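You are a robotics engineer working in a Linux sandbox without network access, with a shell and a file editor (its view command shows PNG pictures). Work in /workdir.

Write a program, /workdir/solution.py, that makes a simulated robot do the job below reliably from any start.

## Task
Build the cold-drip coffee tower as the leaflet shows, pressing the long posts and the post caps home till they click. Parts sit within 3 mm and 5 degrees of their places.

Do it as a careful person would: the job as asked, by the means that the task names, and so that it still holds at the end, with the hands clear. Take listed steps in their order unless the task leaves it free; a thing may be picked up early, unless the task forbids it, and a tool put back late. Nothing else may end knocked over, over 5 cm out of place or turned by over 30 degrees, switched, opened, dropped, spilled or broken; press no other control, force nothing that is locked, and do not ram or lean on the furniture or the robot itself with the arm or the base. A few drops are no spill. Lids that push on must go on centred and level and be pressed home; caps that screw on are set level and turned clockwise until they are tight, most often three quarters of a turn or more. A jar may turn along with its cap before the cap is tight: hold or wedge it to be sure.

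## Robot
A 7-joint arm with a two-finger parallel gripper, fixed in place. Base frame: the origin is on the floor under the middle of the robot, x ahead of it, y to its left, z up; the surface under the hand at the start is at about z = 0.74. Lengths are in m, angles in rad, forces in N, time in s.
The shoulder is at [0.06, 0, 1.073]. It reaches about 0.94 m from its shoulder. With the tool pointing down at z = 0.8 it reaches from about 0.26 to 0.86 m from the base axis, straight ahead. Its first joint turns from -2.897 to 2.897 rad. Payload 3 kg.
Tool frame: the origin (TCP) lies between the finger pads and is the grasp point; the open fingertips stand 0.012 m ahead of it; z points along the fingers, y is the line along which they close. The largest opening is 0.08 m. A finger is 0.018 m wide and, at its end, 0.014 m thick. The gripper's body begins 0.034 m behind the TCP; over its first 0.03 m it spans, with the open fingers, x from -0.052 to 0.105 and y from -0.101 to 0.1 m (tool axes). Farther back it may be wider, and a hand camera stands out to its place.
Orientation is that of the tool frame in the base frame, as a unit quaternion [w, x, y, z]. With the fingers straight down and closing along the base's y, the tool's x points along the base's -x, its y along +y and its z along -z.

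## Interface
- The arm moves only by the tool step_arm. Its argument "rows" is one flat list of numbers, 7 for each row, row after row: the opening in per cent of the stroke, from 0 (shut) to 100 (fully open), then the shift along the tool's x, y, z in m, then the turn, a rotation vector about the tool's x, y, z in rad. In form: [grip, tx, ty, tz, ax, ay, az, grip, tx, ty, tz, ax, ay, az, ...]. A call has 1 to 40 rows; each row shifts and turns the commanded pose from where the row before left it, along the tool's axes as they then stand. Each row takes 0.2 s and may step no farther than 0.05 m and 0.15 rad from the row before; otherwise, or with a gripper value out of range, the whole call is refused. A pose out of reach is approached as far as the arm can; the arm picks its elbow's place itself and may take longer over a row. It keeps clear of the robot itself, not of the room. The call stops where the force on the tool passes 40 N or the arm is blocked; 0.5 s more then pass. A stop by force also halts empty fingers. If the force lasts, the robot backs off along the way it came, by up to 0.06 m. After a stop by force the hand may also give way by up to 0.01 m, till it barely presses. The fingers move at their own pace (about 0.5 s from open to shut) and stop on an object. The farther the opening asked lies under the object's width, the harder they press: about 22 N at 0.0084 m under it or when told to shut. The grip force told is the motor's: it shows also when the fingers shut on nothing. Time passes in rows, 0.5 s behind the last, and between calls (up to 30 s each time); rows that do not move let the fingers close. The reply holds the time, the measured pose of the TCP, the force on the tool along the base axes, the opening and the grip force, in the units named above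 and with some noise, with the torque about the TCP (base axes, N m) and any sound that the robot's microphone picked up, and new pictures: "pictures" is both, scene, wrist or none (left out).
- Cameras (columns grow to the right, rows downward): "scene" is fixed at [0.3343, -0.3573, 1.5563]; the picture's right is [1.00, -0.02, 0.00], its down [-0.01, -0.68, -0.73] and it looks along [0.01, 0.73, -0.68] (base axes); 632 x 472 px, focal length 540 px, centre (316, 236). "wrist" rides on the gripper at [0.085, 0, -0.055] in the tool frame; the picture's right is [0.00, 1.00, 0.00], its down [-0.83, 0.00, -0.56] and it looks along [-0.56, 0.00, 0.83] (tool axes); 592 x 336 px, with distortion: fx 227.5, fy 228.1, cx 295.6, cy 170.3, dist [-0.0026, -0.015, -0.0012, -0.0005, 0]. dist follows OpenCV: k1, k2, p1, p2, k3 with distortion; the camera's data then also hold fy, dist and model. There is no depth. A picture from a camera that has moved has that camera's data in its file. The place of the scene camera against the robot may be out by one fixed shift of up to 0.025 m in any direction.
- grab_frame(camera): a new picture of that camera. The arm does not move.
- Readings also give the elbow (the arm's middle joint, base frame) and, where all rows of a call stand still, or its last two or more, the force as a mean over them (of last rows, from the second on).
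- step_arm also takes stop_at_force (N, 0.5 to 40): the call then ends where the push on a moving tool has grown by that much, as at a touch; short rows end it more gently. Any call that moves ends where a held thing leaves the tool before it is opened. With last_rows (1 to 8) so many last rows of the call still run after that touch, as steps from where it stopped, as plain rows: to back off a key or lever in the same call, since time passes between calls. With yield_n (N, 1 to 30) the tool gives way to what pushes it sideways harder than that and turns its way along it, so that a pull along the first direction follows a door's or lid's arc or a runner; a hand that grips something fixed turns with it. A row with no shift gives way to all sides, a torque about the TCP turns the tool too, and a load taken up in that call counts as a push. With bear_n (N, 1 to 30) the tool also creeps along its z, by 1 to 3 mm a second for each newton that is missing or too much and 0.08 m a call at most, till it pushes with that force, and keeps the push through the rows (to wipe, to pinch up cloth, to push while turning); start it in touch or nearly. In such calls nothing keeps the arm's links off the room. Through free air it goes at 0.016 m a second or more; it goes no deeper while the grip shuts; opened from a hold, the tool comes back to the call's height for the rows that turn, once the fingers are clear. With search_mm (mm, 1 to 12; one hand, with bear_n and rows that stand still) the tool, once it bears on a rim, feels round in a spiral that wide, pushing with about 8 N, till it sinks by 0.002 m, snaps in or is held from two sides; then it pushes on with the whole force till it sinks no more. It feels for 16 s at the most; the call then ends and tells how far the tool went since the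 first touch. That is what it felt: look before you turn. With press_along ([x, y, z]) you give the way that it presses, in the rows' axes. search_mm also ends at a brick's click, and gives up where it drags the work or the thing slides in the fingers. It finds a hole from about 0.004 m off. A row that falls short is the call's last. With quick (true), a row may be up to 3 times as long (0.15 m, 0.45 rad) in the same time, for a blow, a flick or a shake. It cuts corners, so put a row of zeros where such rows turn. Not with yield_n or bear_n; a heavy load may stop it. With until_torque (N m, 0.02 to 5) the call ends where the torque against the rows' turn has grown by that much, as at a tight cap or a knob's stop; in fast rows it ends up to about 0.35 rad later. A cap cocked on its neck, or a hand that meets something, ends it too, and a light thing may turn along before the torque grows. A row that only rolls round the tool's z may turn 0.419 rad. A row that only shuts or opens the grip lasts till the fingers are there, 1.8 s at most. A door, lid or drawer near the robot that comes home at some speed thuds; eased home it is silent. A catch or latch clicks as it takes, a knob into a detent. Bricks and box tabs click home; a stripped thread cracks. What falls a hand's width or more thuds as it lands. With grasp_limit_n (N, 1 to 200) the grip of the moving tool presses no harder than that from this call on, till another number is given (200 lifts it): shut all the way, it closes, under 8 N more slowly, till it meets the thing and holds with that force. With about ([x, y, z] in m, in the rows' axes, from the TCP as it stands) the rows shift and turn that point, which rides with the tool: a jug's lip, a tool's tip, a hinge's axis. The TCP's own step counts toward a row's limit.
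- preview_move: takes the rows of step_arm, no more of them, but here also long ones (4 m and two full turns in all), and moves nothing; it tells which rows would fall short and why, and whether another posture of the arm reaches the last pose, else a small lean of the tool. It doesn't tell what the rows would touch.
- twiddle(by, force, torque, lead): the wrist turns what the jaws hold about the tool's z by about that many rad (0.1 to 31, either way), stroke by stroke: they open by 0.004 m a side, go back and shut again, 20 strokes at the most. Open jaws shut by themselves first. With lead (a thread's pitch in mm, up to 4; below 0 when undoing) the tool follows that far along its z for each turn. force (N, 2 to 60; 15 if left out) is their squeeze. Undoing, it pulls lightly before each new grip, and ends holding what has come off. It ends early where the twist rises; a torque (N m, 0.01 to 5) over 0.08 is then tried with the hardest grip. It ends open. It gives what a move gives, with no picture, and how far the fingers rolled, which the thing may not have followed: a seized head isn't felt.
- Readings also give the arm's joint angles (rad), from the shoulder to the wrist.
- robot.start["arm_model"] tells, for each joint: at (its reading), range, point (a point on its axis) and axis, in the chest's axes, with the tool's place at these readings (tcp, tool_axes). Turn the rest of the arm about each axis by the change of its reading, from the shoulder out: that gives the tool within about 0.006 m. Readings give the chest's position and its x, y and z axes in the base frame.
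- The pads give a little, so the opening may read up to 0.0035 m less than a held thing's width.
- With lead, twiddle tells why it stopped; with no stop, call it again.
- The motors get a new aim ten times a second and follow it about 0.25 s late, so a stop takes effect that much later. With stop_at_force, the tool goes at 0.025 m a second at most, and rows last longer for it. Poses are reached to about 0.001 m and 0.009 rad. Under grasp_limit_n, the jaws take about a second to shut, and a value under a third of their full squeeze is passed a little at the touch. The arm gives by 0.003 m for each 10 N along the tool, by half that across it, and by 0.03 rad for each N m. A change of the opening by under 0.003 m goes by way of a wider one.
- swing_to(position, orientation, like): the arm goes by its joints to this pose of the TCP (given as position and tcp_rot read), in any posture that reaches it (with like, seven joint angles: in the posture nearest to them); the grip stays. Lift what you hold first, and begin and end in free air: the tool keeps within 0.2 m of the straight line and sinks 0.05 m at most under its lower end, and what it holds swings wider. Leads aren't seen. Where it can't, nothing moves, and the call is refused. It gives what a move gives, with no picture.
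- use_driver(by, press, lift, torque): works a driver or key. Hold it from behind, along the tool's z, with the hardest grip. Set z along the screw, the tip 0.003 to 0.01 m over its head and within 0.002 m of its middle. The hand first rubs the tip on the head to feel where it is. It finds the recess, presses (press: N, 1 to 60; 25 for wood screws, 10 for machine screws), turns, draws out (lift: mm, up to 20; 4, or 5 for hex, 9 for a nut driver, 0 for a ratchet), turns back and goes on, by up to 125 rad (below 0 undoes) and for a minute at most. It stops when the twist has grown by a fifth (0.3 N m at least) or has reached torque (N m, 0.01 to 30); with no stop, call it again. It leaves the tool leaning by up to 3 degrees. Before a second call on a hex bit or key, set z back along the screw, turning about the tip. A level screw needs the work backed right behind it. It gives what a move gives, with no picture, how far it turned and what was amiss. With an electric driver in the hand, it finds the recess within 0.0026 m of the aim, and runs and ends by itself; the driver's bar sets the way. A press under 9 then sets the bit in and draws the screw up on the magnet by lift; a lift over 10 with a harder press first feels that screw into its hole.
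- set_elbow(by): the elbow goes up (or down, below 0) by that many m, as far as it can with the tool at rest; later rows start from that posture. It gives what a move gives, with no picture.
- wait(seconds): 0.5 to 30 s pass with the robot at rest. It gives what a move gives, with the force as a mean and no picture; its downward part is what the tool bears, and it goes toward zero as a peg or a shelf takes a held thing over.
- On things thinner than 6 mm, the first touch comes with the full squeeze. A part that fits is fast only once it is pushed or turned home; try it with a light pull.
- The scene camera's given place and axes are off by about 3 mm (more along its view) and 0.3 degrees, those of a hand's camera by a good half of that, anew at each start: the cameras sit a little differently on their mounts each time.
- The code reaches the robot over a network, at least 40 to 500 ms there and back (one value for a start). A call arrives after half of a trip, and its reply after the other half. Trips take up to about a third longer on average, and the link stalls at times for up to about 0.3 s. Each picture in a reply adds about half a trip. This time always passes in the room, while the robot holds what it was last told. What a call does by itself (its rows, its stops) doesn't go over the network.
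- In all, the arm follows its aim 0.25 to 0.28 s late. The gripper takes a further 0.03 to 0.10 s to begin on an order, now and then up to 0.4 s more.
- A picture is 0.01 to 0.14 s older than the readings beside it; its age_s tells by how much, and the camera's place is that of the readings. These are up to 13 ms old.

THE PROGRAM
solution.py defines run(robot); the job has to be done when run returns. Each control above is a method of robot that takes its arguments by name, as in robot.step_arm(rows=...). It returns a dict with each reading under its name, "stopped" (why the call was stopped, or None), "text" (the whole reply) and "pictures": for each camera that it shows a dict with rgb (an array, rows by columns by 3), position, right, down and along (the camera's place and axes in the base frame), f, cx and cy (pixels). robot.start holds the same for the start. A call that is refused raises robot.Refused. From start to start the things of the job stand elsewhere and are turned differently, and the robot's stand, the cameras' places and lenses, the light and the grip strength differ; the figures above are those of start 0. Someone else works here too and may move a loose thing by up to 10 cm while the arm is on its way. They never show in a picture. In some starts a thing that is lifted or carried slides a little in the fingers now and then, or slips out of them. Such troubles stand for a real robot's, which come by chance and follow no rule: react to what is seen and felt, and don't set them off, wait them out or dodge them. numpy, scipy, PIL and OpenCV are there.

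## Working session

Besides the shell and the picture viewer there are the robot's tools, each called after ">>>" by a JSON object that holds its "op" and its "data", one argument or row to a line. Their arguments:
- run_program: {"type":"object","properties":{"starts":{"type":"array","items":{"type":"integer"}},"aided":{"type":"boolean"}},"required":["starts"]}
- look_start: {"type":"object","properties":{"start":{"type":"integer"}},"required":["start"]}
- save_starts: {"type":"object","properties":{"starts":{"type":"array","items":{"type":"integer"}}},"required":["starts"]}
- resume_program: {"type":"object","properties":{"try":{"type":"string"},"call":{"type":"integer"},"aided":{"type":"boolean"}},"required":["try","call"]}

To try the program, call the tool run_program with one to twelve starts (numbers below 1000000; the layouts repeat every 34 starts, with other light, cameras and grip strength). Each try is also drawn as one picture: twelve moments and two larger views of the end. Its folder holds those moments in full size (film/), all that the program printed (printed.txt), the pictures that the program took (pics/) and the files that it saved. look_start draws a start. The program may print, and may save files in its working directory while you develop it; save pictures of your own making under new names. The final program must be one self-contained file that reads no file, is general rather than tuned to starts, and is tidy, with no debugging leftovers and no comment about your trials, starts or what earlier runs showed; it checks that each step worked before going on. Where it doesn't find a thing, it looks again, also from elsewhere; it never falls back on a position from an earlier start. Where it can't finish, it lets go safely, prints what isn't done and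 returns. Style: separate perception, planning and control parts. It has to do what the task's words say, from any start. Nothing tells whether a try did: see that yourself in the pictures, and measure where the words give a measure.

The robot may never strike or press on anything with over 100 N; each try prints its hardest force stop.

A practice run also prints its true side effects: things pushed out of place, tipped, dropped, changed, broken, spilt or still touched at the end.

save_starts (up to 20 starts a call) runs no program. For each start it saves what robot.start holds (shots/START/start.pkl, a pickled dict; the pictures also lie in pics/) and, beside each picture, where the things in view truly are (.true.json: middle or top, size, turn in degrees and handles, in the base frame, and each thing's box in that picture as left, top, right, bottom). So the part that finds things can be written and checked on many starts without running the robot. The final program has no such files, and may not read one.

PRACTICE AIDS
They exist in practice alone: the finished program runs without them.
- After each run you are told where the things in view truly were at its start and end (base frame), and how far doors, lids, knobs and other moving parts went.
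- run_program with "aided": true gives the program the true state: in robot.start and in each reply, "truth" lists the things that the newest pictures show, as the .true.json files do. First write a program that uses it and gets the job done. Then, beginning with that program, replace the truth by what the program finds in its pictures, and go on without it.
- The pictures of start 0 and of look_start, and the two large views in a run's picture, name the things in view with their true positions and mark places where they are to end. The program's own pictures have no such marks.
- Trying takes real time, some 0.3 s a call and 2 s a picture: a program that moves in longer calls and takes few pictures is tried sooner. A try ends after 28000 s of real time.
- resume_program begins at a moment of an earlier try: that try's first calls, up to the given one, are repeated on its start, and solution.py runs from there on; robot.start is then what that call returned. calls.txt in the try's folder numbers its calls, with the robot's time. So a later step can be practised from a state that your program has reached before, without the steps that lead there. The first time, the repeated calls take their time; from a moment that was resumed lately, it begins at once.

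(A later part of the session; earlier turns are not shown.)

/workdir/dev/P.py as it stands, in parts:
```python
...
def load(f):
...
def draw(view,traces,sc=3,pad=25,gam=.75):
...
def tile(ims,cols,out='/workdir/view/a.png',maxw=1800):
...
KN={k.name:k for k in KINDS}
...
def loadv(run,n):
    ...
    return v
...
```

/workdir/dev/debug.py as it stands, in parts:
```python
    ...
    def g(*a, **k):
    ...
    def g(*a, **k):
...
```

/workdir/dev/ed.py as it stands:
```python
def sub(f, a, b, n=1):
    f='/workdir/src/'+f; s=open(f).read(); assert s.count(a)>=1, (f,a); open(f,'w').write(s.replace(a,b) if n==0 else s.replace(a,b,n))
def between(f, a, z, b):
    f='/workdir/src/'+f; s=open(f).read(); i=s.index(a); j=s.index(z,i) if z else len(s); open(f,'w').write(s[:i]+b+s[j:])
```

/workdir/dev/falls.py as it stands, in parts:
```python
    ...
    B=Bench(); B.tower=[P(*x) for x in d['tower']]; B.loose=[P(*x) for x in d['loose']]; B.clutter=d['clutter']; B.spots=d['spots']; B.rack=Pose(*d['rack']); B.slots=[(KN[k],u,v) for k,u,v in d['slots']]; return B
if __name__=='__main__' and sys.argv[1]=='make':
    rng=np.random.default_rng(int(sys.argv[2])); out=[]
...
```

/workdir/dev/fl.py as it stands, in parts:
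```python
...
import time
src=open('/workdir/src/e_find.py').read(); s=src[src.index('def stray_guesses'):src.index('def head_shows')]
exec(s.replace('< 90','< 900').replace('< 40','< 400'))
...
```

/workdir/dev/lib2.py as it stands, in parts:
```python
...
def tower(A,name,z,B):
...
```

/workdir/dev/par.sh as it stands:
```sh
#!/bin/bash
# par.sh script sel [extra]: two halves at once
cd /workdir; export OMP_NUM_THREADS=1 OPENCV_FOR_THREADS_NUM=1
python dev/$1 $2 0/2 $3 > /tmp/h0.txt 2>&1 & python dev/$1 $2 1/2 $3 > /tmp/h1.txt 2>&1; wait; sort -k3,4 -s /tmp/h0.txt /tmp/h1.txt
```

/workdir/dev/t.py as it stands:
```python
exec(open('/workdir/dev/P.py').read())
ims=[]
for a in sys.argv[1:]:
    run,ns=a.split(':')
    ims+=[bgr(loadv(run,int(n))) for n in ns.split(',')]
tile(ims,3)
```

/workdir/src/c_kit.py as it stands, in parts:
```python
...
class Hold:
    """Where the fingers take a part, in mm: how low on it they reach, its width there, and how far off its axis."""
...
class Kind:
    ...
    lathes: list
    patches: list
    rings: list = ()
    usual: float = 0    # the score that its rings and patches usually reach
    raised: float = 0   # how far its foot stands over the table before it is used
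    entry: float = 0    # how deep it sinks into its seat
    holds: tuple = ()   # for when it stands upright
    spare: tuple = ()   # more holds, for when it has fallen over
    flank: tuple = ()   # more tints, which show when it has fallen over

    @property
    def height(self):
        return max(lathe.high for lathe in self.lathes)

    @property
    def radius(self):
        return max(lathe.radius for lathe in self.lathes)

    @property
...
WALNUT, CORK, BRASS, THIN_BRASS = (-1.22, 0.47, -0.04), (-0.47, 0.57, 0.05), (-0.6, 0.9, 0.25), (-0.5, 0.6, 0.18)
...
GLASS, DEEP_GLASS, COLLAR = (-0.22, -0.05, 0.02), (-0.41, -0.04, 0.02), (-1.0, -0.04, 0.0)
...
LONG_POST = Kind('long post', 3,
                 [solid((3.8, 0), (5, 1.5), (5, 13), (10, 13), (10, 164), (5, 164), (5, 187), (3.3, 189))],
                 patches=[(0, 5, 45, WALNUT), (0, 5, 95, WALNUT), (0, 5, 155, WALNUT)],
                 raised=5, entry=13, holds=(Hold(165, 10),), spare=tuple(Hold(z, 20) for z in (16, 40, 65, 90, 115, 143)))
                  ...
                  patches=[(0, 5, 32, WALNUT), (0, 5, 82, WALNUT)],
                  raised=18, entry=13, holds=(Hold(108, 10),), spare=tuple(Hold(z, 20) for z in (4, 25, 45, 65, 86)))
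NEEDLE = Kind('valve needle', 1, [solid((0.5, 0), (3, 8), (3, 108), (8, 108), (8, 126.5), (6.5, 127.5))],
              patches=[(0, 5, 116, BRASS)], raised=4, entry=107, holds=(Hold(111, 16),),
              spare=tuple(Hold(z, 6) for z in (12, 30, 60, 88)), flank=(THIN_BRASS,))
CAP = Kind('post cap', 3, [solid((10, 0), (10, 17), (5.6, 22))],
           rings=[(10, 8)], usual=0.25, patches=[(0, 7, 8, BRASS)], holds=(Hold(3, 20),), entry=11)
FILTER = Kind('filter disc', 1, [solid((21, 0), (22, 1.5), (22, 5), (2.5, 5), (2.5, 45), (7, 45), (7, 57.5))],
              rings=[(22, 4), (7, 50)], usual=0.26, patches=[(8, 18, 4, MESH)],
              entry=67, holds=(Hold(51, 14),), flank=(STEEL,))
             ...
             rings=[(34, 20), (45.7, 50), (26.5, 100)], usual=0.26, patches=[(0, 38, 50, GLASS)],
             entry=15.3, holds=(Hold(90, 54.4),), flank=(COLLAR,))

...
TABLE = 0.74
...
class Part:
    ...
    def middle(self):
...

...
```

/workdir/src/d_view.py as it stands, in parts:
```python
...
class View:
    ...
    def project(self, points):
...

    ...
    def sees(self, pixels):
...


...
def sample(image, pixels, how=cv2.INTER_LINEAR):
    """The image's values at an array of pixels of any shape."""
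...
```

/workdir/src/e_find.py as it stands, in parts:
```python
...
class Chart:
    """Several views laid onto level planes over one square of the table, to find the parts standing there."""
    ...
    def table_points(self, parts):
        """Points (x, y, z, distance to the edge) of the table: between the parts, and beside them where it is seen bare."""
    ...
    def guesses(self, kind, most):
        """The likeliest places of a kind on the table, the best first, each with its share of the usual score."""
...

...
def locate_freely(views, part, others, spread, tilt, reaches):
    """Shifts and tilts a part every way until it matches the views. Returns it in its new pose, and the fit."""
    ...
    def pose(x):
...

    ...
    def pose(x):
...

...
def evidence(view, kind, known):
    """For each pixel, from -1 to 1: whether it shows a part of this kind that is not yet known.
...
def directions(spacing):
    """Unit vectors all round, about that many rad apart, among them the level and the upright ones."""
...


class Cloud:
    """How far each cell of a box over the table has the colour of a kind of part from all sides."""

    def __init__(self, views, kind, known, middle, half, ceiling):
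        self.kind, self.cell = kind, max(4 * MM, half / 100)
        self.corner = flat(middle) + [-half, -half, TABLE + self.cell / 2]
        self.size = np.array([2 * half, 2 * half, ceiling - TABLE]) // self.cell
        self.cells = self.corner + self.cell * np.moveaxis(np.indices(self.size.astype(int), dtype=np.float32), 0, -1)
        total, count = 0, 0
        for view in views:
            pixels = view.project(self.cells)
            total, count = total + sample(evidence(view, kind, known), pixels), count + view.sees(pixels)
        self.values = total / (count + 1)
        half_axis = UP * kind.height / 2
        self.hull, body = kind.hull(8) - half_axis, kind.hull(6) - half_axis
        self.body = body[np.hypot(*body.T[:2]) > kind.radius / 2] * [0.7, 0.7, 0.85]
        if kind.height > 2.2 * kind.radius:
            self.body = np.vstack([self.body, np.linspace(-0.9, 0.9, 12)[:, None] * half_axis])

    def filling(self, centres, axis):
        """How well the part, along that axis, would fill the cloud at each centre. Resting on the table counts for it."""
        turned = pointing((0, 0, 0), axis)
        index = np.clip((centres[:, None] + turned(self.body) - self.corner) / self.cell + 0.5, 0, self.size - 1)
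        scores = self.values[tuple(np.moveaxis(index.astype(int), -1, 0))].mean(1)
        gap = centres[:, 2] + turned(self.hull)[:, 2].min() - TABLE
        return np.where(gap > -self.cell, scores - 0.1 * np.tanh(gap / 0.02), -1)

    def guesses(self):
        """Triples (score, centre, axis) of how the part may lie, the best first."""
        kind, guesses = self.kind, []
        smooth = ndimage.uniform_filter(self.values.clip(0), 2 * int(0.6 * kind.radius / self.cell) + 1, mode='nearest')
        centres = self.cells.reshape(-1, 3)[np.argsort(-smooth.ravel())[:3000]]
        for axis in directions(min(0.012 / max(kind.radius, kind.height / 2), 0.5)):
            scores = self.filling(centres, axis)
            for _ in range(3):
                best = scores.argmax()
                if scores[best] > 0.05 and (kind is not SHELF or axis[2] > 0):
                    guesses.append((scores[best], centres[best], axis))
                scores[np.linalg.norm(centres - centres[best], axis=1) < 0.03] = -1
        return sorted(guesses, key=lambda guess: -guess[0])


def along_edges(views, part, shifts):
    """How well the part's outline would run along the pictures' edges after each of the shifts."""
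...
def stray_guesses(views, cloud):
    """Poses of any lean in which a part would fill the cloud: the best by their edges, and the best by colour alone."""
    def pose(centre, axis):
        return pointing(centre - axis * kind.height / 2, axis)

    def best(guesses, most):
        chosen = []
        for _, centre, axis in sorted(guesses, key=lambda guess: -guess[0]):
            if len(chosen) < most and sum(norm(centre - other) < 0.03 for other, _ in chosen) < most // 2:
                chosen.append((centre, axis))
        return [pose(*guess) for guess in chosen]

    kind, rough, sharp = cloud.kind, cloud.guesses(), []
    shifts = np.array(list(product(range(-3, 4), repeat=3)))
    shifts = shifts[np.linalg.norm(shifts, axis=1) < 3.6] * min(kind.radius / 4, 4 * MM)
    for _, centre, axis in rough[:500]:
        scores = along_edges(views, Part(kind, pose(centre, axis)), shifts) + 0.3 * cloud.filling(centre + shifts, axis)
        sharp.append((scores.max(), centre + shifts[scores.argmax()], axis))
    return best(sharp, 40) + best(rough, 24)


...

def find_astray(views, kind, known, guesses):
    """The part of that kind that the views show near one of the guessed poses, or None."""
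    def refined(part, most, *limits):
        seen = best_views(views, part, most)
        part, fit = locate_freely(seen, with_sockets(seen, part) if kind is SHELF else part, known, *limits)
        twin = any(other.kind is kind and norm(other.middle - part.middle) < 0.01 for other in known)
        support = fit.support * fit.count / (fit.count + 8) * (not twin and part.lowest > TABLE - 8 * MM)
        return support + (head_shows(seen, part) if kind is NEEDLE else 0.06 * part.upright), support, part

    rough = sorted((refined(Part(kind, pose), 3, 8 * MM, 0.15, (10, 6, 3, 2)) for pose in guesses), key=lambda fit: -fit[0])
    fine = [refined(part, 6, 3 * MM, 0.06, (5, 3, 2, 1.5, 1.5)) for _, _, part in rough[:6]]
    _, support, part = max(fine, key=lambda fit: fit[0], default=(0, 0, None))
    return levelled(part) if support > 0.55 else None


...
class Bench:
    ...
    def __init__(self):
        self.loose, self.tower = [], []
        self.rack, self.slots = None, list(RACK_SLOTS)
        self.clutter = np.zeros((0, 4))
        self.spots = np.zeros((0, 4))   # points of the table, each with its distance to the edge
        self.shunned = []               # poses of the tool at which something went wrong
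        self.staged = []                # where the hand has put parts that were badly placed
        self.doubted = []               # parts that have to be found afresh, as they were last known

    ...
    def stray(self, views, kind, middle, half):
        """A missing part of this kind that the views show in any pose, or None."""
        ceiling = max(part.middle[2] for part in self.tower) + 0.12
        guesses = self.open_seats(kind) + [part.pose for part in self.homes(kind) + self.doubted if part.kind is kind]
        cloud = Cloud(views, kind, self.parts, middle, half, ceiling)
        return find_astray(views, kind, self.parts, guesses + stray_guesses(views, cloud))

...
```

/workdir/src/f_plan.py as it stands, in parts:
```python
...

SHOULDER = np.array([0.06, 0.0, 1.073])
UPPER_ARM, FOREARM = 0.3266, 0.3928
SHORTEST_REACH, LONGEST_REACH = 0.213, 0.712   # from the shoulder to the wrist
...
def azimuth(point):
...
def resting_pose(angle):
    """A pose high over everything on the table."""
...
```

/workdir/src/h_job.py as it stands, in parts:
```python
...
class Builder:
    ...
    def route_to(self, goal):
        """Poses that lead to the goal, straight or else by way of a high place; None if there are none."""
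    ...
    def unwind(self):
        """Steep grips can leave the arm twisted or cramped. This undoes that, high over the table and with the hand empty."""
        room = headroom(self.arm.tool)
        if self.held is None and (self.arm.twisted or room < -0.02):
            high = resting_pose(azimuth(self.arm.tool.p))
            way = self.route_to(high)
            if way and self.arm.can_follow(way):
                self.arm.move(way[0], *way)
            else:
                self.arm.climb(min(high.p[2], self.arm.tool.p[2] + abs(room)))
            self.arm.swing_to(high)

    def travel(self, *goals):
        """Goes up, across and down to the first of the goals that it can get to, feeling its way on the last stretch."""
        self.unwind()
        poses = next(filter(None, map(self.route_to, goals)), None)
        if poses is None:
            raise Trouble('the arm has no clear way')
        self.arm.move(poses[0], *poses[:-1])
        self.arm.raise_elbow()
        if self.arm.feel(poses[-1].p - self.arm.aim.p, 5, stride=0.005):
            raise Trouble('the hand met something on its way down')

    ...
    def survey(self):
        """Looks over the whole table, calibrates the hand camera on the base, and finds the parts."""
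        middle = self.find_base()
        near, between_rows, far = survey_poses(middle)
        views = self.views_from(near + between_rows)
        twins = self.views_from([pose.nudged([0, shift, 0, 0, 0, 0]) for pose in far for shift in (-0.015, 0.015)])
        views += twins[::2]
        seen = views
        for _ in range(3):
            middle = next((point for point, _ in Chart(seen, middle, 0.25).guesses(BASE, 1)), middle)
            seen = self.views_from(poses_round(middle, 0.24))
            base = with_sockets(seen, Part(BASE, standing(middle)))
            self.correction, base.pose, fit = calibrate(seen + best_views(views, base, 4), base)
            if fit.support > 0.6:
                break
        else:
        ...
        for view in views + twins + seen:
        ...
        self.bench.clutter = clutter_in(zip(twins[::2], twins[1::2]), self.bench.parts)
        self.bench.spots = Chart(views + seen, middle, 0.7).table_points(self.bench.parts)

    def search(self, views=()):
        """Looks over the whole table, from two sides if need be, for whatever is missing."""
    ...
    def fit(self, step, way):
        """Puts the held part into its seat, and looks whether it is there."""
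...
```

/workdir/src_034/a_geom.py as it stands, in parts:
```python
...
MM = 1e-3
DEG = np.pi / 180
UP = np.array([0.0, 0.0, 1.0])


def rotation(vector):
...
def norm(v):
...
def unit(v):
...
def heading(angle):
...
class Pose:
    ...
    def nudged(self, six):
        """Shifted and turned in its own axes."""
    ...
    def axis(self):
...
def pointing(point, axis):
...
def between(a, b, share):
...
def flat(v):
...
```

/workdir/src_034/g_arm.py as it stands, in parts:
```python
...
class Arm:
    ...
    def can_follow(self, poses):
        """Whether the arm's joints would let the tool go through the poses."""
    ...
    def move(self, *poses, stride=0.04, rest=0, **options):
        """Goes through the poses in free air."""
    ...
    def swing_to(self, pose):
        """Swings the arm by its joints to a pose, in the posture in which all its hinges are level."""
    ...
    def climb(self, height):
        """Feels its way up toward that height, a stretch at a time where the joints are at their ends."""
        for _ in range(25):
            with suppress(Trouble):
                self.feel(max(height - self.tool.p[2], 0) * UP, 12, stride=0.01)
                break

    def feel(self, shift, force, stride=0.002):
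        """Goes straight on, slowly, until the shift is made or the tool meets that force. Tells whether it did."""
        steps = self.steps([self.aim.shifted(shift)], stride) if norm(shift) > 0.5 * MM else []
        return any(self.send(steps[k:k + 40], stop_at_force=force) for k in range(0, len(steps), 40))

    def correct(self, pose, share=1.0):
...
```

```bash
cd /workdir && cat > /tmp/a.py <<'EOF'
exec(open('/workdir/dev/P.py').read())
ims=[]
for run,ns,name in (('037_start6',[38,39,40],'filter disc'),('037_start9',[22,23,24],'filter disc'),('037_start9',[94,95,96],'grounds cylinder'),('037_start9',[97,98,99],'grounds cylinder')):
    c=pickle.load(open(f'runs/{run}/v{ns[0]:03d}.pkl','rb')); t=[t for t in c['truth'] if t['name']==name][0]
    V=[loadv(run,n) for n in ns]; k=KN[name]; nx=loadv(run,ns[-1]+1); known=nx.tower+nx.loose
    res=[]
    for y in np.arange(0,360,15)*DEG:
        ax=np.sin(t['tilt']*DEG)*heading(y)+np.cos(t['tilt']*DEG)*UP
        p,f=locate_freely(V,Part(k,pointing(np.array(t['centre'])-ax*k.height/2,ax)),known,.003,.06,(5,3,2,1.5))
        res.append((f.support,y,p,f))
    res.sort(key=lambda r:-r[0]); s,y,p,f=res[0]
    print(run,name,[('%.2f'%r[0],int(r[1]/DEG)) for r in res[:4]],p.middle,p.pose.axis,p.lowest,f.count)
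    ims+=[draw(v,[tr],sc=5,pad=12) for v,tr in zip(V,f.traces)]
    cl=Cloud(V,k,known,t['centre'],.25,.9); print(' filling at truth',cl.filling(p.middle[None],p.pose.axis),'best',[(round(float(g[0]),2),int(norm(g[1]-p.middle)*1e3)) for g in cl.guesses()[:6]], 'edges',along_edges(V,p,np.zeros((1,3))))
tile(ims,6)
EOF
python /tmp/a.py
```

```text
037_start6 filter disc [('0.77', 0), ('0.76', 14), ('0.53', 345), ('0.53', 29)] [0.24 0.53 0.76] [ 0.99  0.12 -0.06] 0.7404724461130732 209
 filling at truth [0.47] best [(0.6, 260), (0.6, 251), (0.59, 260), (0.59, 256), (0.59, 245), (0.59, 247)] edges [0.4]
037_start9 filter disc [('0.93', 45), ('0.91', 59), ('0.89', 29), ('0.50', 75)] [0.22 0.58 0.76] [ 0.67  0.74 -0.07] 0.7412957137715965 205
 filling at truth [0.55] best [(0.66, 228), (0.65, 247), (0.62, 235), (0.62, 232), (0.62, 246), (0.62, 251)] edges [0.43]
037_start9 grounds cylinder [('0.85', 195), ('0.84', 210), ('0.51', 29), ('0.51', 45)] [0.51 0.11 0.77] [-0.91 -0.4  -0.13] 0.7398034080287079 619
 filling at truth [0.47] best [(0.76, 97), (0.76, 94), (0.76, 105), (0.76, 97), (0.76, 94), (0.76, 94)] edges [0.39]
037_start9 grounds cylinder [('0.84', 195), ('0.84', 210), ('0.52', 14), ('0.49', 105)] [0.51 0.11 0.77] [-0.91 -0.4  -0.13] 0.7397786778754858 754
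 filling at truth [0.46] best [(0.75, 102), (0.75, 89), (0.75, 83), (0.75, 91), (0.75, 88), (0.75, 86)] edges [0.36]
```

View /workdir/view/a.png

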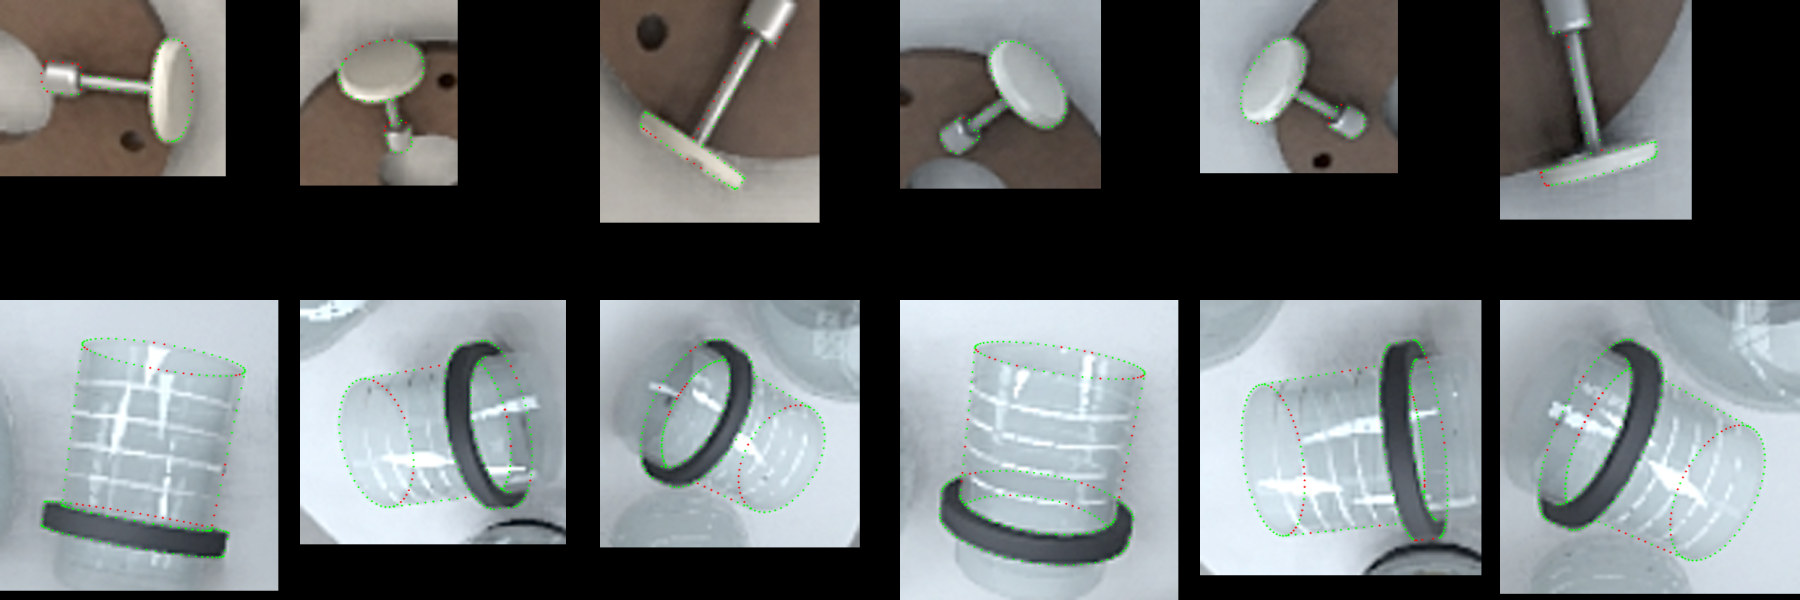

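```bash
cd /workdir/dev && cat > /tmp/e2.py <<'EOF'
from ed import *
between('e_find.py','class Cloud:','        half_axis = UP * kind.height / 2\n        self.hull','''class Cloud:
    """How far each cell of a box over the table has the colour of a kind of part from all sides."""

    def __init__(self, kind, middle, half, ceiling):
        self.kind, self.cell = kind, max(4 * MM, half / 100)
        self.corner = flat(middle) + [-half, -half, TABLE + self.cell / 2]
        self.size = np.array([2 * half, 2 * half, ceiling - TABLE]) // self.cell
        self.cells = self.corner + self.cell * np.moveaxis(np.indices(self.size.astype(int), dtype=np.float32), 0, -1)
        self.values = None
''')
sub('e_find.py','''    def filling(self, centres, axis):''','''    def seen_in(self, views, known):
        total, count = 0, 0
        for view in views:
            pixels = view.project(self.cells)
            total, count = total + sample(evidence(view, self.kind, known), pixels), count + view.sees(pixels)
        return total / (count + 1)

    def fill(self, now, before):
        """Takes in views and the parts known in them. What had that colour before, or is out of reach, does not count."""
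        self.values = self.seen_in(*now) - np.maximum(self.seen_in(*before), 0)
        distance = np.linalg.norm((self.cells - SHOULDER)[..., :2], axis=-1)
        self.values[(distance < 0.2) | (distance > 1.0)] = -1

    def filling(self, centres, axis):''')
sub('e_find.py','''        cloud = Cloud(views, kind, self.parts, middle, half, ceiling)
''','''        cloud = Cloud(kind, middle, half, ceiling)
        cloud.fill((views, self.parts), self.before)
''')
sub('e_find.py','''        self.shunned = []   ''','''        self.before = ([], [])          # views of the table as it was at first, and the parts as they stood in them
        self.shunned = []   ''')
sub('f_plan.py','SHOULDER = np.array([0.06, 0.0, 1.073])\n','')
sub('a_geom.py','UP = np.array([0.0, 0.0, 1.0])\n','UP = np.array([0.0, 0.0, 1.0])\nSHOULDER = np.array([0.06, 0.0, 1.073])\n')
sub('h_job.py','''        self.bench.spots = Chart(views + seen, middle, 0.7).table_points(self.bench.parts)
''','''        self.bench.spots = Chart(views + seen, middle, 0.7).table_points(self.bench.parts)
        self.bench.before = (views + seen, [copy(part) for part in self.bench.parts])
''')
EOF
PYTHONPATH=. python /tmp/e2.py; cd ..; python dev/mkcases.py | tail -32 | cut -c1-200; grep -c . runs/03*/log.txt | head -0; for r in runs/03[3-7]*; do grep -m1 -A1 "^TAKE" $r/log.txt | grep -o " v[0-9]* "; done | sort | uniq -c
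```

```text
116 Counter({('long post', True): 31, ('post cap', True): 19, ('short post', True): 17, ('glass carafe', True): 8, ('long post', False): 7, ('valve needle', True): 5, ('flask lid', True): 5, ('grounds
029_start71 60 long post None [494.6 459.  229.7] [array([582., 668.,  10.])]
029_start71 87 long post None [133.8 717.5 317.7] [array([582., 668.,  10.])]
029_start71 114 long post None [133.2 718.6 318.8] [array([582., 668.,  10.])]
029_start71 141 long post None [136.7 719.1 319.7] [array([582., 668.,  10.])]
029_start72 38 long post None [474.8 270.7 219. ] [array([438., 379., 844.])]
030_start73 29 long post None [573.3 418.5 218.4] []
032_start81 40 long post (array([ 190.67, -692.79,  764.24]), array([-0.72,  0.65, -0.22])) [ 455.3 -521.9  214. ] []
033_start83 138 valve needle None [481.2 285.5 363.5] []
033_start84 151 post cap (array([630.1 , 666.6 , 749.99]), array([0.  , 1.  , 0.02])) [546.  571.9 378.8] []
033_start85 26 long post None [513.5 484.5 223.6] []
033_start86 157 short post (array([360.74, 123.52, 750.7 ]), array([-0.12,  0.99,  0.  ])) [538.3 197.6   9. ] []
035_start108 86 water flask None [595.8 198.5 312.1] []
036_start0 22 grounds cylinder None [147. 473.   0.] [array([216., 394.,  32.])]
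036_start0 59 filter disc None [ 51. 585.   0.] [array([ 86., 610., 755.])]
036_start0 115 glass carafe None [595.  73.   0.] [array([ -7430.,   8962., -60001.])]
036_start3 67 glass carafe None [537.  73.   0.] [array([194., -44., 102.])]
036_start6 53 water flask None [627.  77.   0.] [array([635., -64., 786.])]
037_start0 22 grounds cylinder None [147. 473.   0.] [array([  -8., 1241.,   32.])]
037_start0 75 funnel lid None [ 67. 553.   0.] [array([-1115.,   317.,    10.])]
037_start1 53 glass carafe None [505.  89.   0.] [array([ -7440.,   8996., -60003.])]
037_start1 93 grounds cylinder None [553. 217.   0.] [array([ -6770.,   9670., -59972.])]
037_start8 22 filter disc None [241. 489.   0.] [array([100., 173.,  75.])]
037_start8 51 post cap (array([685.2, 276. , 768.4]), array([0., 0., 1.])) [241. 489.   0.] [array([592., 359., 751.])]
037_start8 127 grounds cylinder None [753.  73.   0.] [array([ -6590.,   9585., -60006.])]
037_start9 54 post cap (array([508. , 294.3, 768.2]), array([0., 0., 1.])) [137. 515.   0.] [array([317., 354., 751.])]
037_start9 134 water flask None [505.  83.   0.] [array([ -5300.,  10984., -60022.])]
     40  v20 
```

```bash
cd /workdir && cat > dev/reg.py <<'EOF'
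exec(open('/workdir/dev/P.py').read())
import time
cases=pickle.load(open('/workdir/dev/cases.pkl','rb'))
fix={('035_start108',86):([.6697,.063,.7865],[.09,-.9,.42]),('036_start6',53):([.635,-.064,.786],None),('036_start0',59):([.086,.61,.755],None),('036_start0',88):([-.029,.635,.758],None),
 ('037_start6',38):([.234,.531,.761],[.99,.12,-.06]),('037_start9',22):([.219,.579,.761],[.67,.74,-.07]),('037_start9',94):([.51,.11,.772],[-.91,-.4,-.13])}
for c in cases:
    k=(c['run'],c['views'][0])
    if k in fix: c['want']=(np.array(fix[k][0]),fix[k][1] and unit(np.array(fix[k][1])))
    if k in (('036_start0',115),('037_start8',51),('037_start9',54)): c['want']=None
cases=[c for c in cases if c['want'] is not None and (not c['truth'] or min(norm(t-c['want'][0]) for t in c['truth'])<.02 or c['kind'] in ('post cap','long post','short post'))]
def setup(c):
    V=[loadv(c['run'],n) for n in c['views']]; k=KN[c['kind']]; nx=loadv(c['run'],c['views'][-1]+1)
    known=[p for p in nx.tower+nx.loose if not (p.kind is k and norm(p.middle-c['want'][0])<.015)]
    first=loadv(c['run'],20); S=[loadv(c['run'],n) for n in (*range(7),*range(7,17,2),17,18,19)]
    for v in S: v.camera=v.given.nudged(first.state['corr'])
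    cl=Cloud(k,c['place'],.25,max(p.middle[2] for p in nx.tower)+.12); cl.fill((V,known),(S,first.tower+first.loose))
    return V,k,known,cl
def judge(c,p):
    if p is None: return 'NONE'
    d=norm(p.middle-c['want'][0])*1e3; a=np.arccos(np.clip(p.pose.axis@c['want'][1],-1,1))/DEG if c['want'][1] is not None else 0
    return ('ok  ' if d<7 and (a<15 or a>165 and p.kind in (CAP,LONG_POST)) else 'NEAR' if d<20 else 'BAD ')+' %.0fmm %.0fdeg lean %.0f'%(d,a,p.pose.lean/DEG)
if __name__=='__main__':
    sel=sys.argv[1]; part,of=map(int,sys.argv[2].split('/')) if len(sys.argv)>2 else (0,1)
    if len(sys.argv)>3: exec(open(sys.argv[3]).read())
    posts=[c for c in cases if c['kind'] in('long post','short post')]; rest=[c for c in cases if c['kind'] not in('long post','short post')]
    C=dict(all=cases,posts=posts,some=posts[::3],rest=rest).get(sel) or [c for c in cases if any(s in c['kind'] for s in sel.split(','))]
    for c in C[part::of]:
        t=time.time(); V,k,known,cl=setup(c)
        p=find_astray(V,k,known,stray_guesses(V,cl))
        sup=locate_freely(V,p,known,1e-4,1e-3,(1.5,))[1].support if p else 0
        print(c['run'].replace('_start',':'),c['views'][0],c['kind'],judge(c,p),'sup %.2f %.0fs'%(sup,time.time()-t),flush=True)
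EOF
time dev/par.sh reg.py "filter,cylinder,water,carafe,lid"
```

```text
037:6 38 filter disc BAD  234mm 64deg lean 39 sup 0.66 6s
037:9 22 filter disc BAD  186mm 57deg lean 38 sup 0.70 6s
036:0 59 filter disc ok   1mm 0deg lean 105 sup 0.75 7s
036:0 88 flask lid ok   1mm 0deg lean 156 sup 0.80 7s
037:9 163 flask lid ok   0mm 2deg lean 40 sup 0.94 8s
037:9 177 flask lid ok   0mm 0deg lean 41 sup 0.93 8s
037:9 193 flask lid ok   0mm 1deg lean 41 sup 0.93 8s
037:9 170 flask lid ok   0mm 1deg lean 40 sup 0.93 8s
033:83 40 glass carafe ok   1mm 0deg lean 90 sup 0.80 14s
036:6 105 glass carafe ok   0mm 0deg lean 90 sup 0.87 12s
033:83 52 glass carafe ok   0mm 0deg lean 90 sup 0.86 14s
036:1 38 glass carafe ok   0mm 2deg lean 91 sup 0.70 12s
036:6 90 glass carafe ok   0mm 0deg lean 90 sup 0.81 12s
037:3 55 glass carafe ok   2mm 1deg lean 91 sup 0.65 11s
037:8 107 glass carafe ok   1mm 1deg lean 91 sup 0.76 12s
037:9 186 glass carafe ok   2mm 0deg lean 90 sup 0.87 11s
037:9 94 grounds cylinder ok   1mm 0deg lean 97 sup 0.84 11s
036:3 37 shower lid ok   0mm 0deg lean 0 sup 0.69 6s
037:1 85 shower lid NEAR 2mm 166deg lean 11 sup 0.75 7s
036:3 47 shower lid NEAR 7mm 154deg lean 154 sup 0.77 6s
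035:108 86 water flask ok   0mm 0deg lean 65 sup 0.89 21s
036:6 53 water flask ok   2mm 0deg lean 65 sup 0.88 16s
037:1 29 water flask ok   1mm 0deg lean 65 sup 0.84 18s
037:0 104 water flask ok   1mm 1deg lean 66 sup 0.79 17s
037:1 36 water flask ok   0mm 0deg lean 66 sup 0.87 18s
real	2m19.356s
user	4m27.791s
sys	0m6.205s
```

```bash
cd /workdir && cat > /tmp/a.py <<'EOF'
__name__='x'
exec(open('/workdir/dev/reg.py').read())
ims=[]
for c in cases:
    if c['kind']=='filter disc':
        V,k,known,cl=setup(c); m=c['want'][0]; ax=c['want'][1]
        G=cl.guesses()
        print(c['run'],len(G),'truth',ax is not None and cl.filling(m[None],ax),'best',[(round(float(g[0]),2),int(norm(g[1]-m)*1e3)) for g in G[:400:40]])
        print([(i,round(float(g[0]),2),int(norm(g[1]-m)*1e3),ax is not None and int(np.arccos(g[2]@ax)/DEG)) for i,g in enumerate(G) if norm(g[1]-m)<.02][:8])
        for v in V: ims.append(np.uint8(np.dstack([evidence(v,k,known)*127+128]*3)))
tile(ims,3)
EOF
python /tmp/a.py
```

```text
036_start0 240 truth False best [(0.54, 6), (0.45, 14), (0.43, 267), (0.4, 219), (0.38, 272), (0.35, 211)]
[(0, 0.54, 6, False), (1, 0.51, 7, False), (2, 0.51, 9, False), (3, 0.5, 19, False), (4, 0.5, 3, False), (6, 0.49, 9, False), (7, 0.49, 3, False), (8, 0.49, 7, False)]
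037_start6 240 truth [0.32] best [(0.51, 159), (0.42, 198), (0.39, 230), (0.37, 200), (0.34, 233), (0.31, 209)]
[]
037_start9 240 truth [0.47] best [(0.57, 161), (0.47, 174), (0.43, 168), (0.38, 184), (0.35, 149), (0.29, 194)]
[]
```

View /workdir/view/a.png

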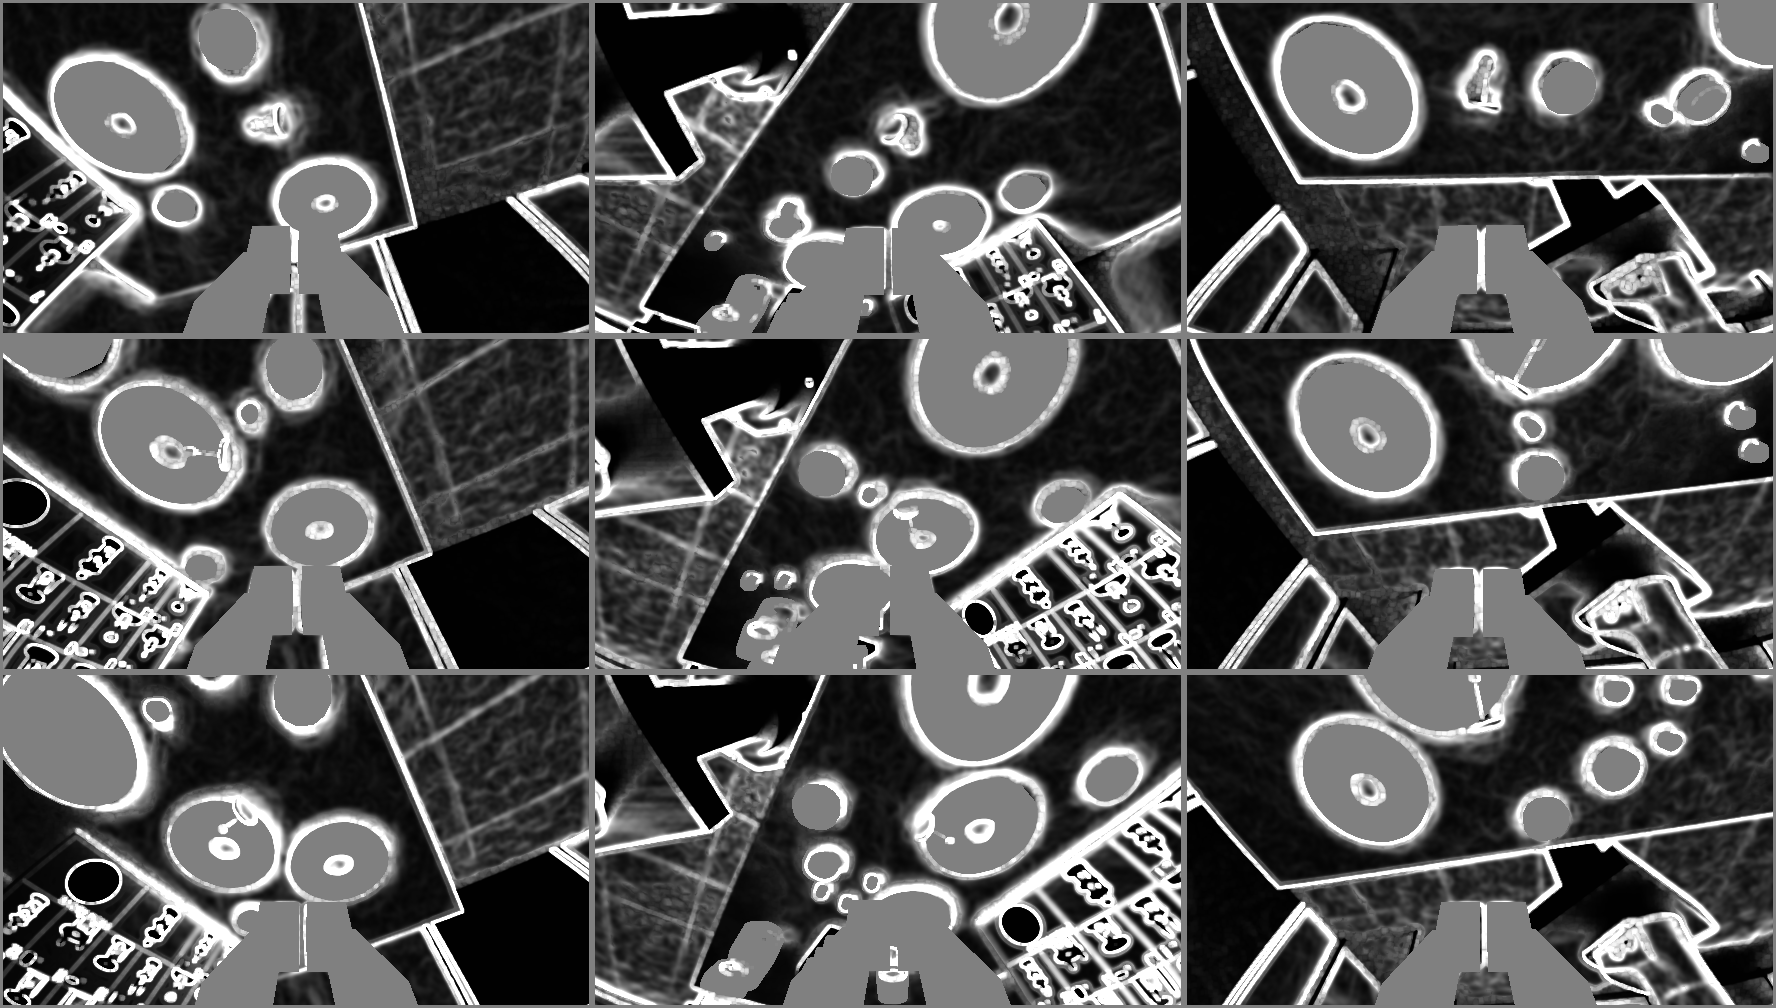

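```bash
cd /workdir/dev && cat > /tmp/e3.py <<'EOF'
from ed import *
between('e_find.py','''        centres = self.cells.reshape(-1, 3)[np.argsort(-smooth.ravel())[:3000]]''','''                best = scores.argmax()''','''        axes = directions(min(0.012 / max(kind.radius, kind.height / 2), 0.5))
        places = max(3, 900 // len(axes))
        centres = self.cells.reshape(-1, 3)[np.argsort(-smooth.ravel())[:1500 * places]]
        for axis in axes:
            scores = self.filling(centres, axis)
            for _ in range(places):
''')
sub('e_find.py','rough[:500]','rough[:900 if kind is FILTER else 500]')
EOF
PYTHONPATH=. python /tmp/e3.py; cd ..; python /tmp/a.py;  time dev/par.sh reg.py "filter,cylinder"
```

```text
036_start0 880 truth False best [(0.54, 6), (0.46, 13), (0.44, 279), (0.42, 29), (0.4, 201), (0.39, 210), (0.38, 201), (0.38, 271), (0.37, 193), (0.36, 197)]
[(0, 0.54, 6, False), (1, 0.53, 17, False), (4, 0.51, 7, False), (5, 0.51, 9, False), (7, 0.5, 19, False), (9, 0.5, 3, False), (12, 0.49, 9, False), (13, 0.49, 3, False)]
037_start6 880 truth [0.32] best [(0.51, 159), (0.43, 149), (0.41, 196), (0.4, 184), (0.38, 198), (0.37, 216), (0.36, 149), (0.35, 185), (0.34, 158), (0.33, 177)]
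[(56, 0.42, 17, 41), (202, 0.37, 10, 20), (244, 0.36, 4, 7), (254, 0.36, 13, 26), (397, 0.32, 17, 36), (496, 0.29, 17, 47), (515, 0.29, 13, 143), (536, 0.28, 14, 153)]
037_start9 880 truth [0.47] best [(0.57, 161), (0.48, 135), (0.46, 231), (0.44, 157), (0.42, 144), (0.41, 176), (0.41, 170), (0.4, 145), (0.39, 193), (0.38, 158)]
[(141, 0.43, 2, 4), (189, 0.41, 8, 18), (436, 0.36, 12, 28), (462, 0.36, 19, 64), (501, 0.35, 9, 33), (558, 0.34, 16, 71), (591, 0.33, 5, 20), (617, 0.33, 8, 153)]
036:0 59 filter disc ok   1mm 0deg lean 105 sup 0.75 13s
037:9 22 filter disc ok   2mm 0deg lean 94 sup 0.92 14s
037:6 38 filter disc ok   2mm 0deg lean 94 sup 0.76 13s
037:9 94 grounds cylinder ok   1mm 0deg lean 97 sup 0.84 17s
real	0m30.348s
user	0m55.220s
sys	0m2.621s
```

```bash
cd /workdir && sed -i 's/rough\[:900 if kind is FILTER else 500\]/rough[:600]/' src/e_find.py; L=runs/037_start9/log.txt; for n in $(grep -n "met something over" $L | cut -d: -f1); do sed -n "$((n-3)),$((n))p" $L | cut -c1-200; done; grep -n "ADD shower" $L; python dev/t.py 037_start9:166,167,168,169,176,183
```

```text
TAKE flask lid call 612 t 1497 at [560.  134.6  13.3] lean 42 pitch -10->32 turn 162->70 hold 9 skew 0 cost 18.3 goal [505.  83.   0.] lean 0
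    v169 locate flask lid [-0.3 -0.2  2.2] sup 0.90 n 184
    feel -42 mm 3.5 N touch F [-0.3 -0.4  1. ] w 66.1 tip [546.1 134.7  31.5]
  TROUBLE ('the fingers met something over the flask lid',) call 617
TAKE flask lid call 631 t 1568 at [560.  134.4  13.4] lean 41 pitch 3->-46 turn 162->-99 hold 9 skew 0 cost 27.3 goal [521.   93.   28.8] lean 90
    v176 locate flask lid [-0.4 -0.3  2.9] sup 0.89 n 203
    feel -45 mm 3.5 N touch F [-0.1  0.2 -0.4] w 66.3 tip [542.6 136.9  26.2]
  TROUBLE ('the fingers met something over the flask lid',) call 636
TAKE flask lid call 654 t 1649 at [560.1 134.5  13.5] lean 41 pitch -1->-50 turn 162->-99 hold 9 skew 0 cost 39.1 goal [521.   93.   28.8] lean 90
    v183 locate flask lid [-0.1 -0.2  5. ] sup 0.93 n 195
    feel -45 mm 3.5 N touch F [ 0.1 -1.2  1.2] w 65.5 tip [543.9 134.7  29.1]
  TROUBLE ('the fingers met something over the flask lid',) call 659
TAKE flask lid call 687 t 1753 at [559.9 134.4  13.5] lean 41 pitch 5->-36 turn -18->-62 hold 9 skew 0 cost 11.6 goal [521.  67.   0.] lean 0
    v192 locate flask lid [ 0.2  0.3 -0.6] sup 0.87 n 134
    feel -45 mm 3.5 N touch F [-0.3  0.7 -0.1] w 66.1 tip [546.4 135.8  29.8]
  TROUBLE ('the fingers met something over the flask lid',) call 692
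```

View /workdir/view/a.png

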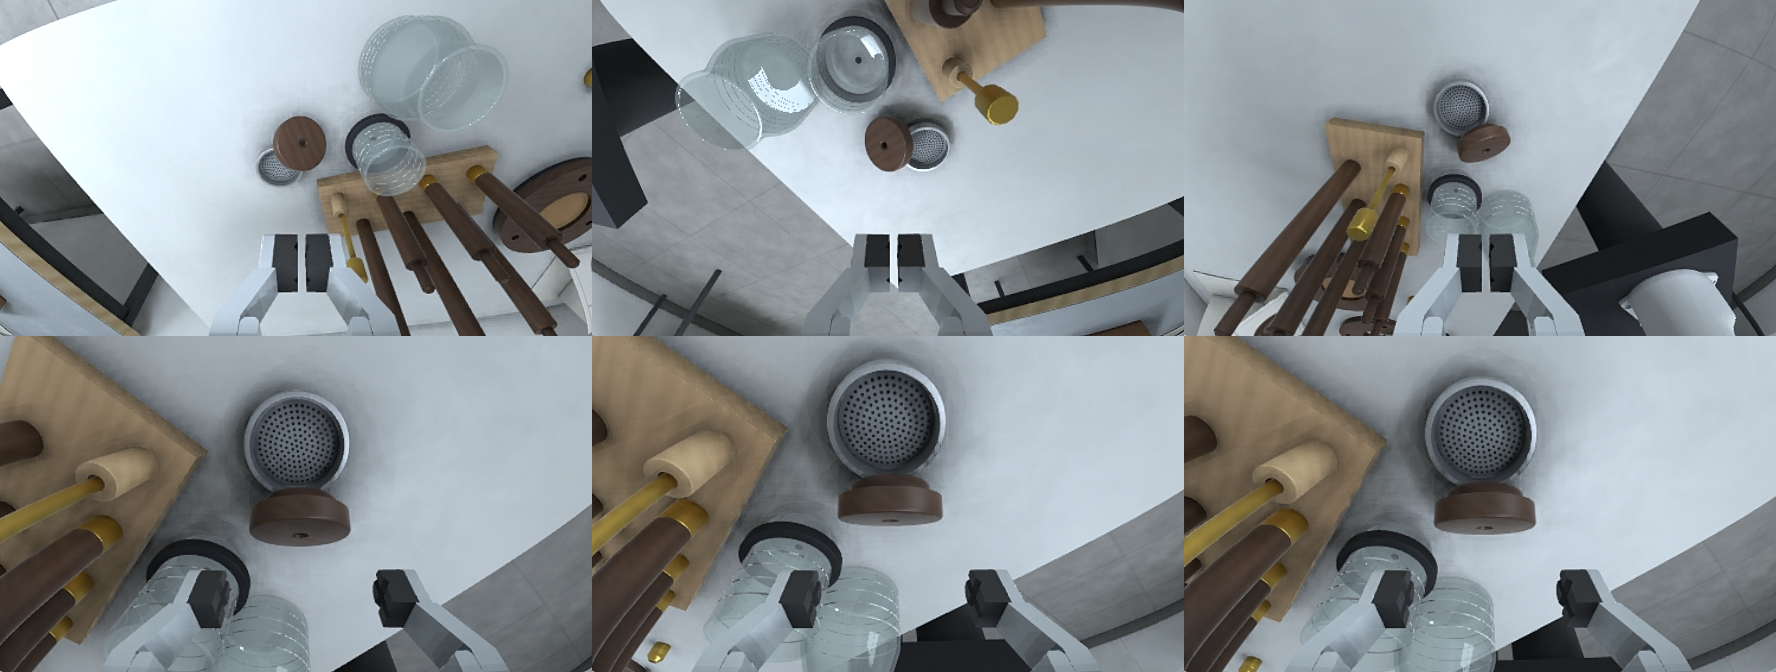

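```bash
cd /workdir/dev && cat > /tmp/e4.py <<'EOF'
from ed import *
sub('c_kit.py','''    flank: tuple = ()   # more tints, which show when it has fallen over
''','''    flank: tuple = ()   # more tints, which show when it has fallen over
    brass: tuple = ()   # the heights of fittings that look like a post cap
''')
sub('c_kit.py',"raised=18, entry=13, holds=(Hold(108, 10),), spare","raised=18, entry=13, brass=(8,), holds=(Hold(108, 10),), spare")
sub('c_kit.py',"flank=(THIN_BRASS,))","flank=(THIN_BRASS,), brass=(117,))")
sub('c_kit.py',"flank=(COLLAR,))","flank=(COLLAR,), brass=(5, 15))")
sub('e_find.py','''def find_astray(views''','''def plausible(part, known):
    """Whether a part found is neither sunk in the table nor a known thing that looks like it."""
    alike = [other.middle for other in known if other.kind is part.kind]
    if part.kind is CAP:
        alike += [other.pose(height * MM * UP) for other in known for height in other.kind.brass]
    return part.lowest > TABLE - 8 * MM and all(norm(point - part.middle) > 0.012 for point in alike)


def find_astray(views''')
between('e_find.py','''        twin = any(other.kind is kind''','''        return support + (head''','''        support = fit.support * fit.count / (fit.count + 8) * plausible(part, known)
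''')
between('h_job.py','''            high = resting_pose(azimuth(self.arm.tool.p))
            way = self.route_to(high)''','''    def travel(''','''            highs = [resting_pose(azimuth(point)) for point in (self.arm.tool.p, *(part.pose.p for part in self.bench.tower[:1]))]
            way = next((way for way in map(self.route_to, highs) if way and self.arm.can_follow(way)), None)
            if way:
                self.arm.move(way[0], *way)
            else:
                self.arm.climb(min(highs[0].p[2], self.arm.tool.p[2] + abs(room)))
            self.arm.swing_to(resting_pose(azimuth(self.arm.tool.p)))

''')
between('g_arm.py','''        for _ in range(25):''','''    def feel(''','''        for _ in range(25):
            began = self.tool.p[2]
            try:
                self.feel(max(height - began, 0) * UP, 12, stride=0.01)
                break
            except Trouble:
                if self.tool.p[2] < began + 1 * MM:
                    break

''')
EOF
PYTHONPATH=. python /tmp/e4.py; cd ..; grep -n "36:3\|post cap" /tmp/v2.txt | grep -v " ok " ; time dev/par.sh reg.py all > /tmp/v3.txt; grep -c " ok " /tmp/v3.txt; grep -v " ok " /tmp/v3.txt; dev/mk.sh
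```

```text
39:036:3 30 post cap BAD  36mm 134deg lean 10 sup 0.70 5s
40:036:3 37 post cap NEAR 4mm 134deg lean 11 sup 0.68 2s
44:033:84 151 post cap NONE sup 0.00 2s
Still running in the background as job /tmp/bash_jobs.1000/52bdf38e1fdb (pid 16844).
```

```bash
cat /tmp/bash_jobs.1000/52bdf38e1fdb/stdout | tail -24; wc -l /tmp/v3.txt
```

```text
44:033:84 151 post cap NONE sup 0.00 2s
73
033:84 26 long post BAD  217mm 131deg lean 85 sup 0.84 21s
029:71 22 long post NONE sup 0.00 7s
032:81 40 long post NONE sup 0.00 14s
036:3 30 post cap BAD  36mm 134deg lean 10 sup 0.70 8s
036:3 37 post cap NEAR 4mm 134deg lean 11 sup 0.68 6s
037:1 159 post cap NEAR 1mm 43deg lean 47 sup 0.84 6s
037:3 30 post cap NEAR 2mm 16deg lean 74 sup 0.76 7s
033:84 151 post cap NONE sup 0.00 10s
037:3 39 post cap NEAR 1mm 17deg lean 17 sup 0.78 6s
029:72 120 short post NONE sup 0.00 8s
032:78 93 short post BAD  368mm 23deg lean 23 sup 0.88 16s
032:79 70 short post BAD  370mm 128deg lean 141 sup 0.76 14s
032:82 62 short post NEAR 16mm 1deg lean 80 sup 0.83 15s
033:86 124 short post BAD  186mm 63deg lean 103 sup 0.66 19s
032:78 76 short post NEAR 14mm 13deg lean 81 sup 0.85 15s
033:86 157 short post BAD  574mm 45deg lean 109 sup 0.81 19s
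036:3 37 shower lid BAD  166mm 0deg lean 0 sup 0.98 11s
036:3 47 shower lid BAD  169mm 0deg lean 0 sup 0.96 14s
037:1 85 shower lid NEAR 2mm 166deg lean 11 sup 0.75 16s
033:88 142 valve needle BAD  78mm 131deg lean 75 sup 0.39 24s
033:88 160 valve needle NEAR 9mm 0deg lean 72 sup 0.75 18s
built
94 /tmp/v3.txt
```

```bash
cd /workdir && cat > /tmp/a.py <<'EOF'
__name__='x'
exec(open('/workdir/dev/reg.py').read())
ims=[]
for c in cases:
    if (c['run'],c['views'][0]) in (('029_start71',22),('032_start78',93),('032_start79',70)):
        V,k,known,cl=setup(c); m=c['want'][0]; ax=c['want'][1]
        G=cl.guesses()
        print(c['run'],m,ax,'truth',cl.filling(m[None],ax),'best',[(round(float(g[0]),2),int(norm(g[1]-m)*1e3)) for g in G[:400:80]])
        cl.values=cl.seen_in(V,known); print(' without',cl.filling(m[None],ax))
        p=find_astray(V,k,known,stray_guesses(V,setup(c)[3])); print(p and (p.middle,p.pose.axis))
        for v in V:
            im=bgr(v); cv2.circle(im,tuple(int(x) for x in v.project(m).clip(-9999,9999)),6,(0,255,0),2)
            if p: cv2.circle(im,tuple(int(x) for x in v.project(p.middle).clip(-9999,9999)),6,(0,0,255),2)
            ims.append(im)
tile(ims,3)
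EOF
python /tmp/a.py
```

```text
029_start71 [0.71 0.24 0.76] [ 0.45 -0.89  0.05] truth [-0.07] best [(0.07, 116)]
 without [-0.01]
None
032_start78 [0.6  0.25 0.82] [0. 0. 1.] truth [-0.54] best [(0.29, 304), (0.18, 283), (0.13, 94), (0.11, 389), (0.09, 365)]
 without [-0.54]
(array([0.6 , 0.62, 0.8 ]), array([-0.39, -0.07,  0.92]))
032_start79 [0.68 0.23 0.75] [ 0.62 -0.79  0.  ] truth [-0.15] best [(0.33, 38), (0.16, 360), (0.13, 389), (0.1, 373), (0.08, 321)]
 without [-0.15]
(array([0.47, 0.52, 0.86]), array([-0.28,  0.57, -0.77]))
```

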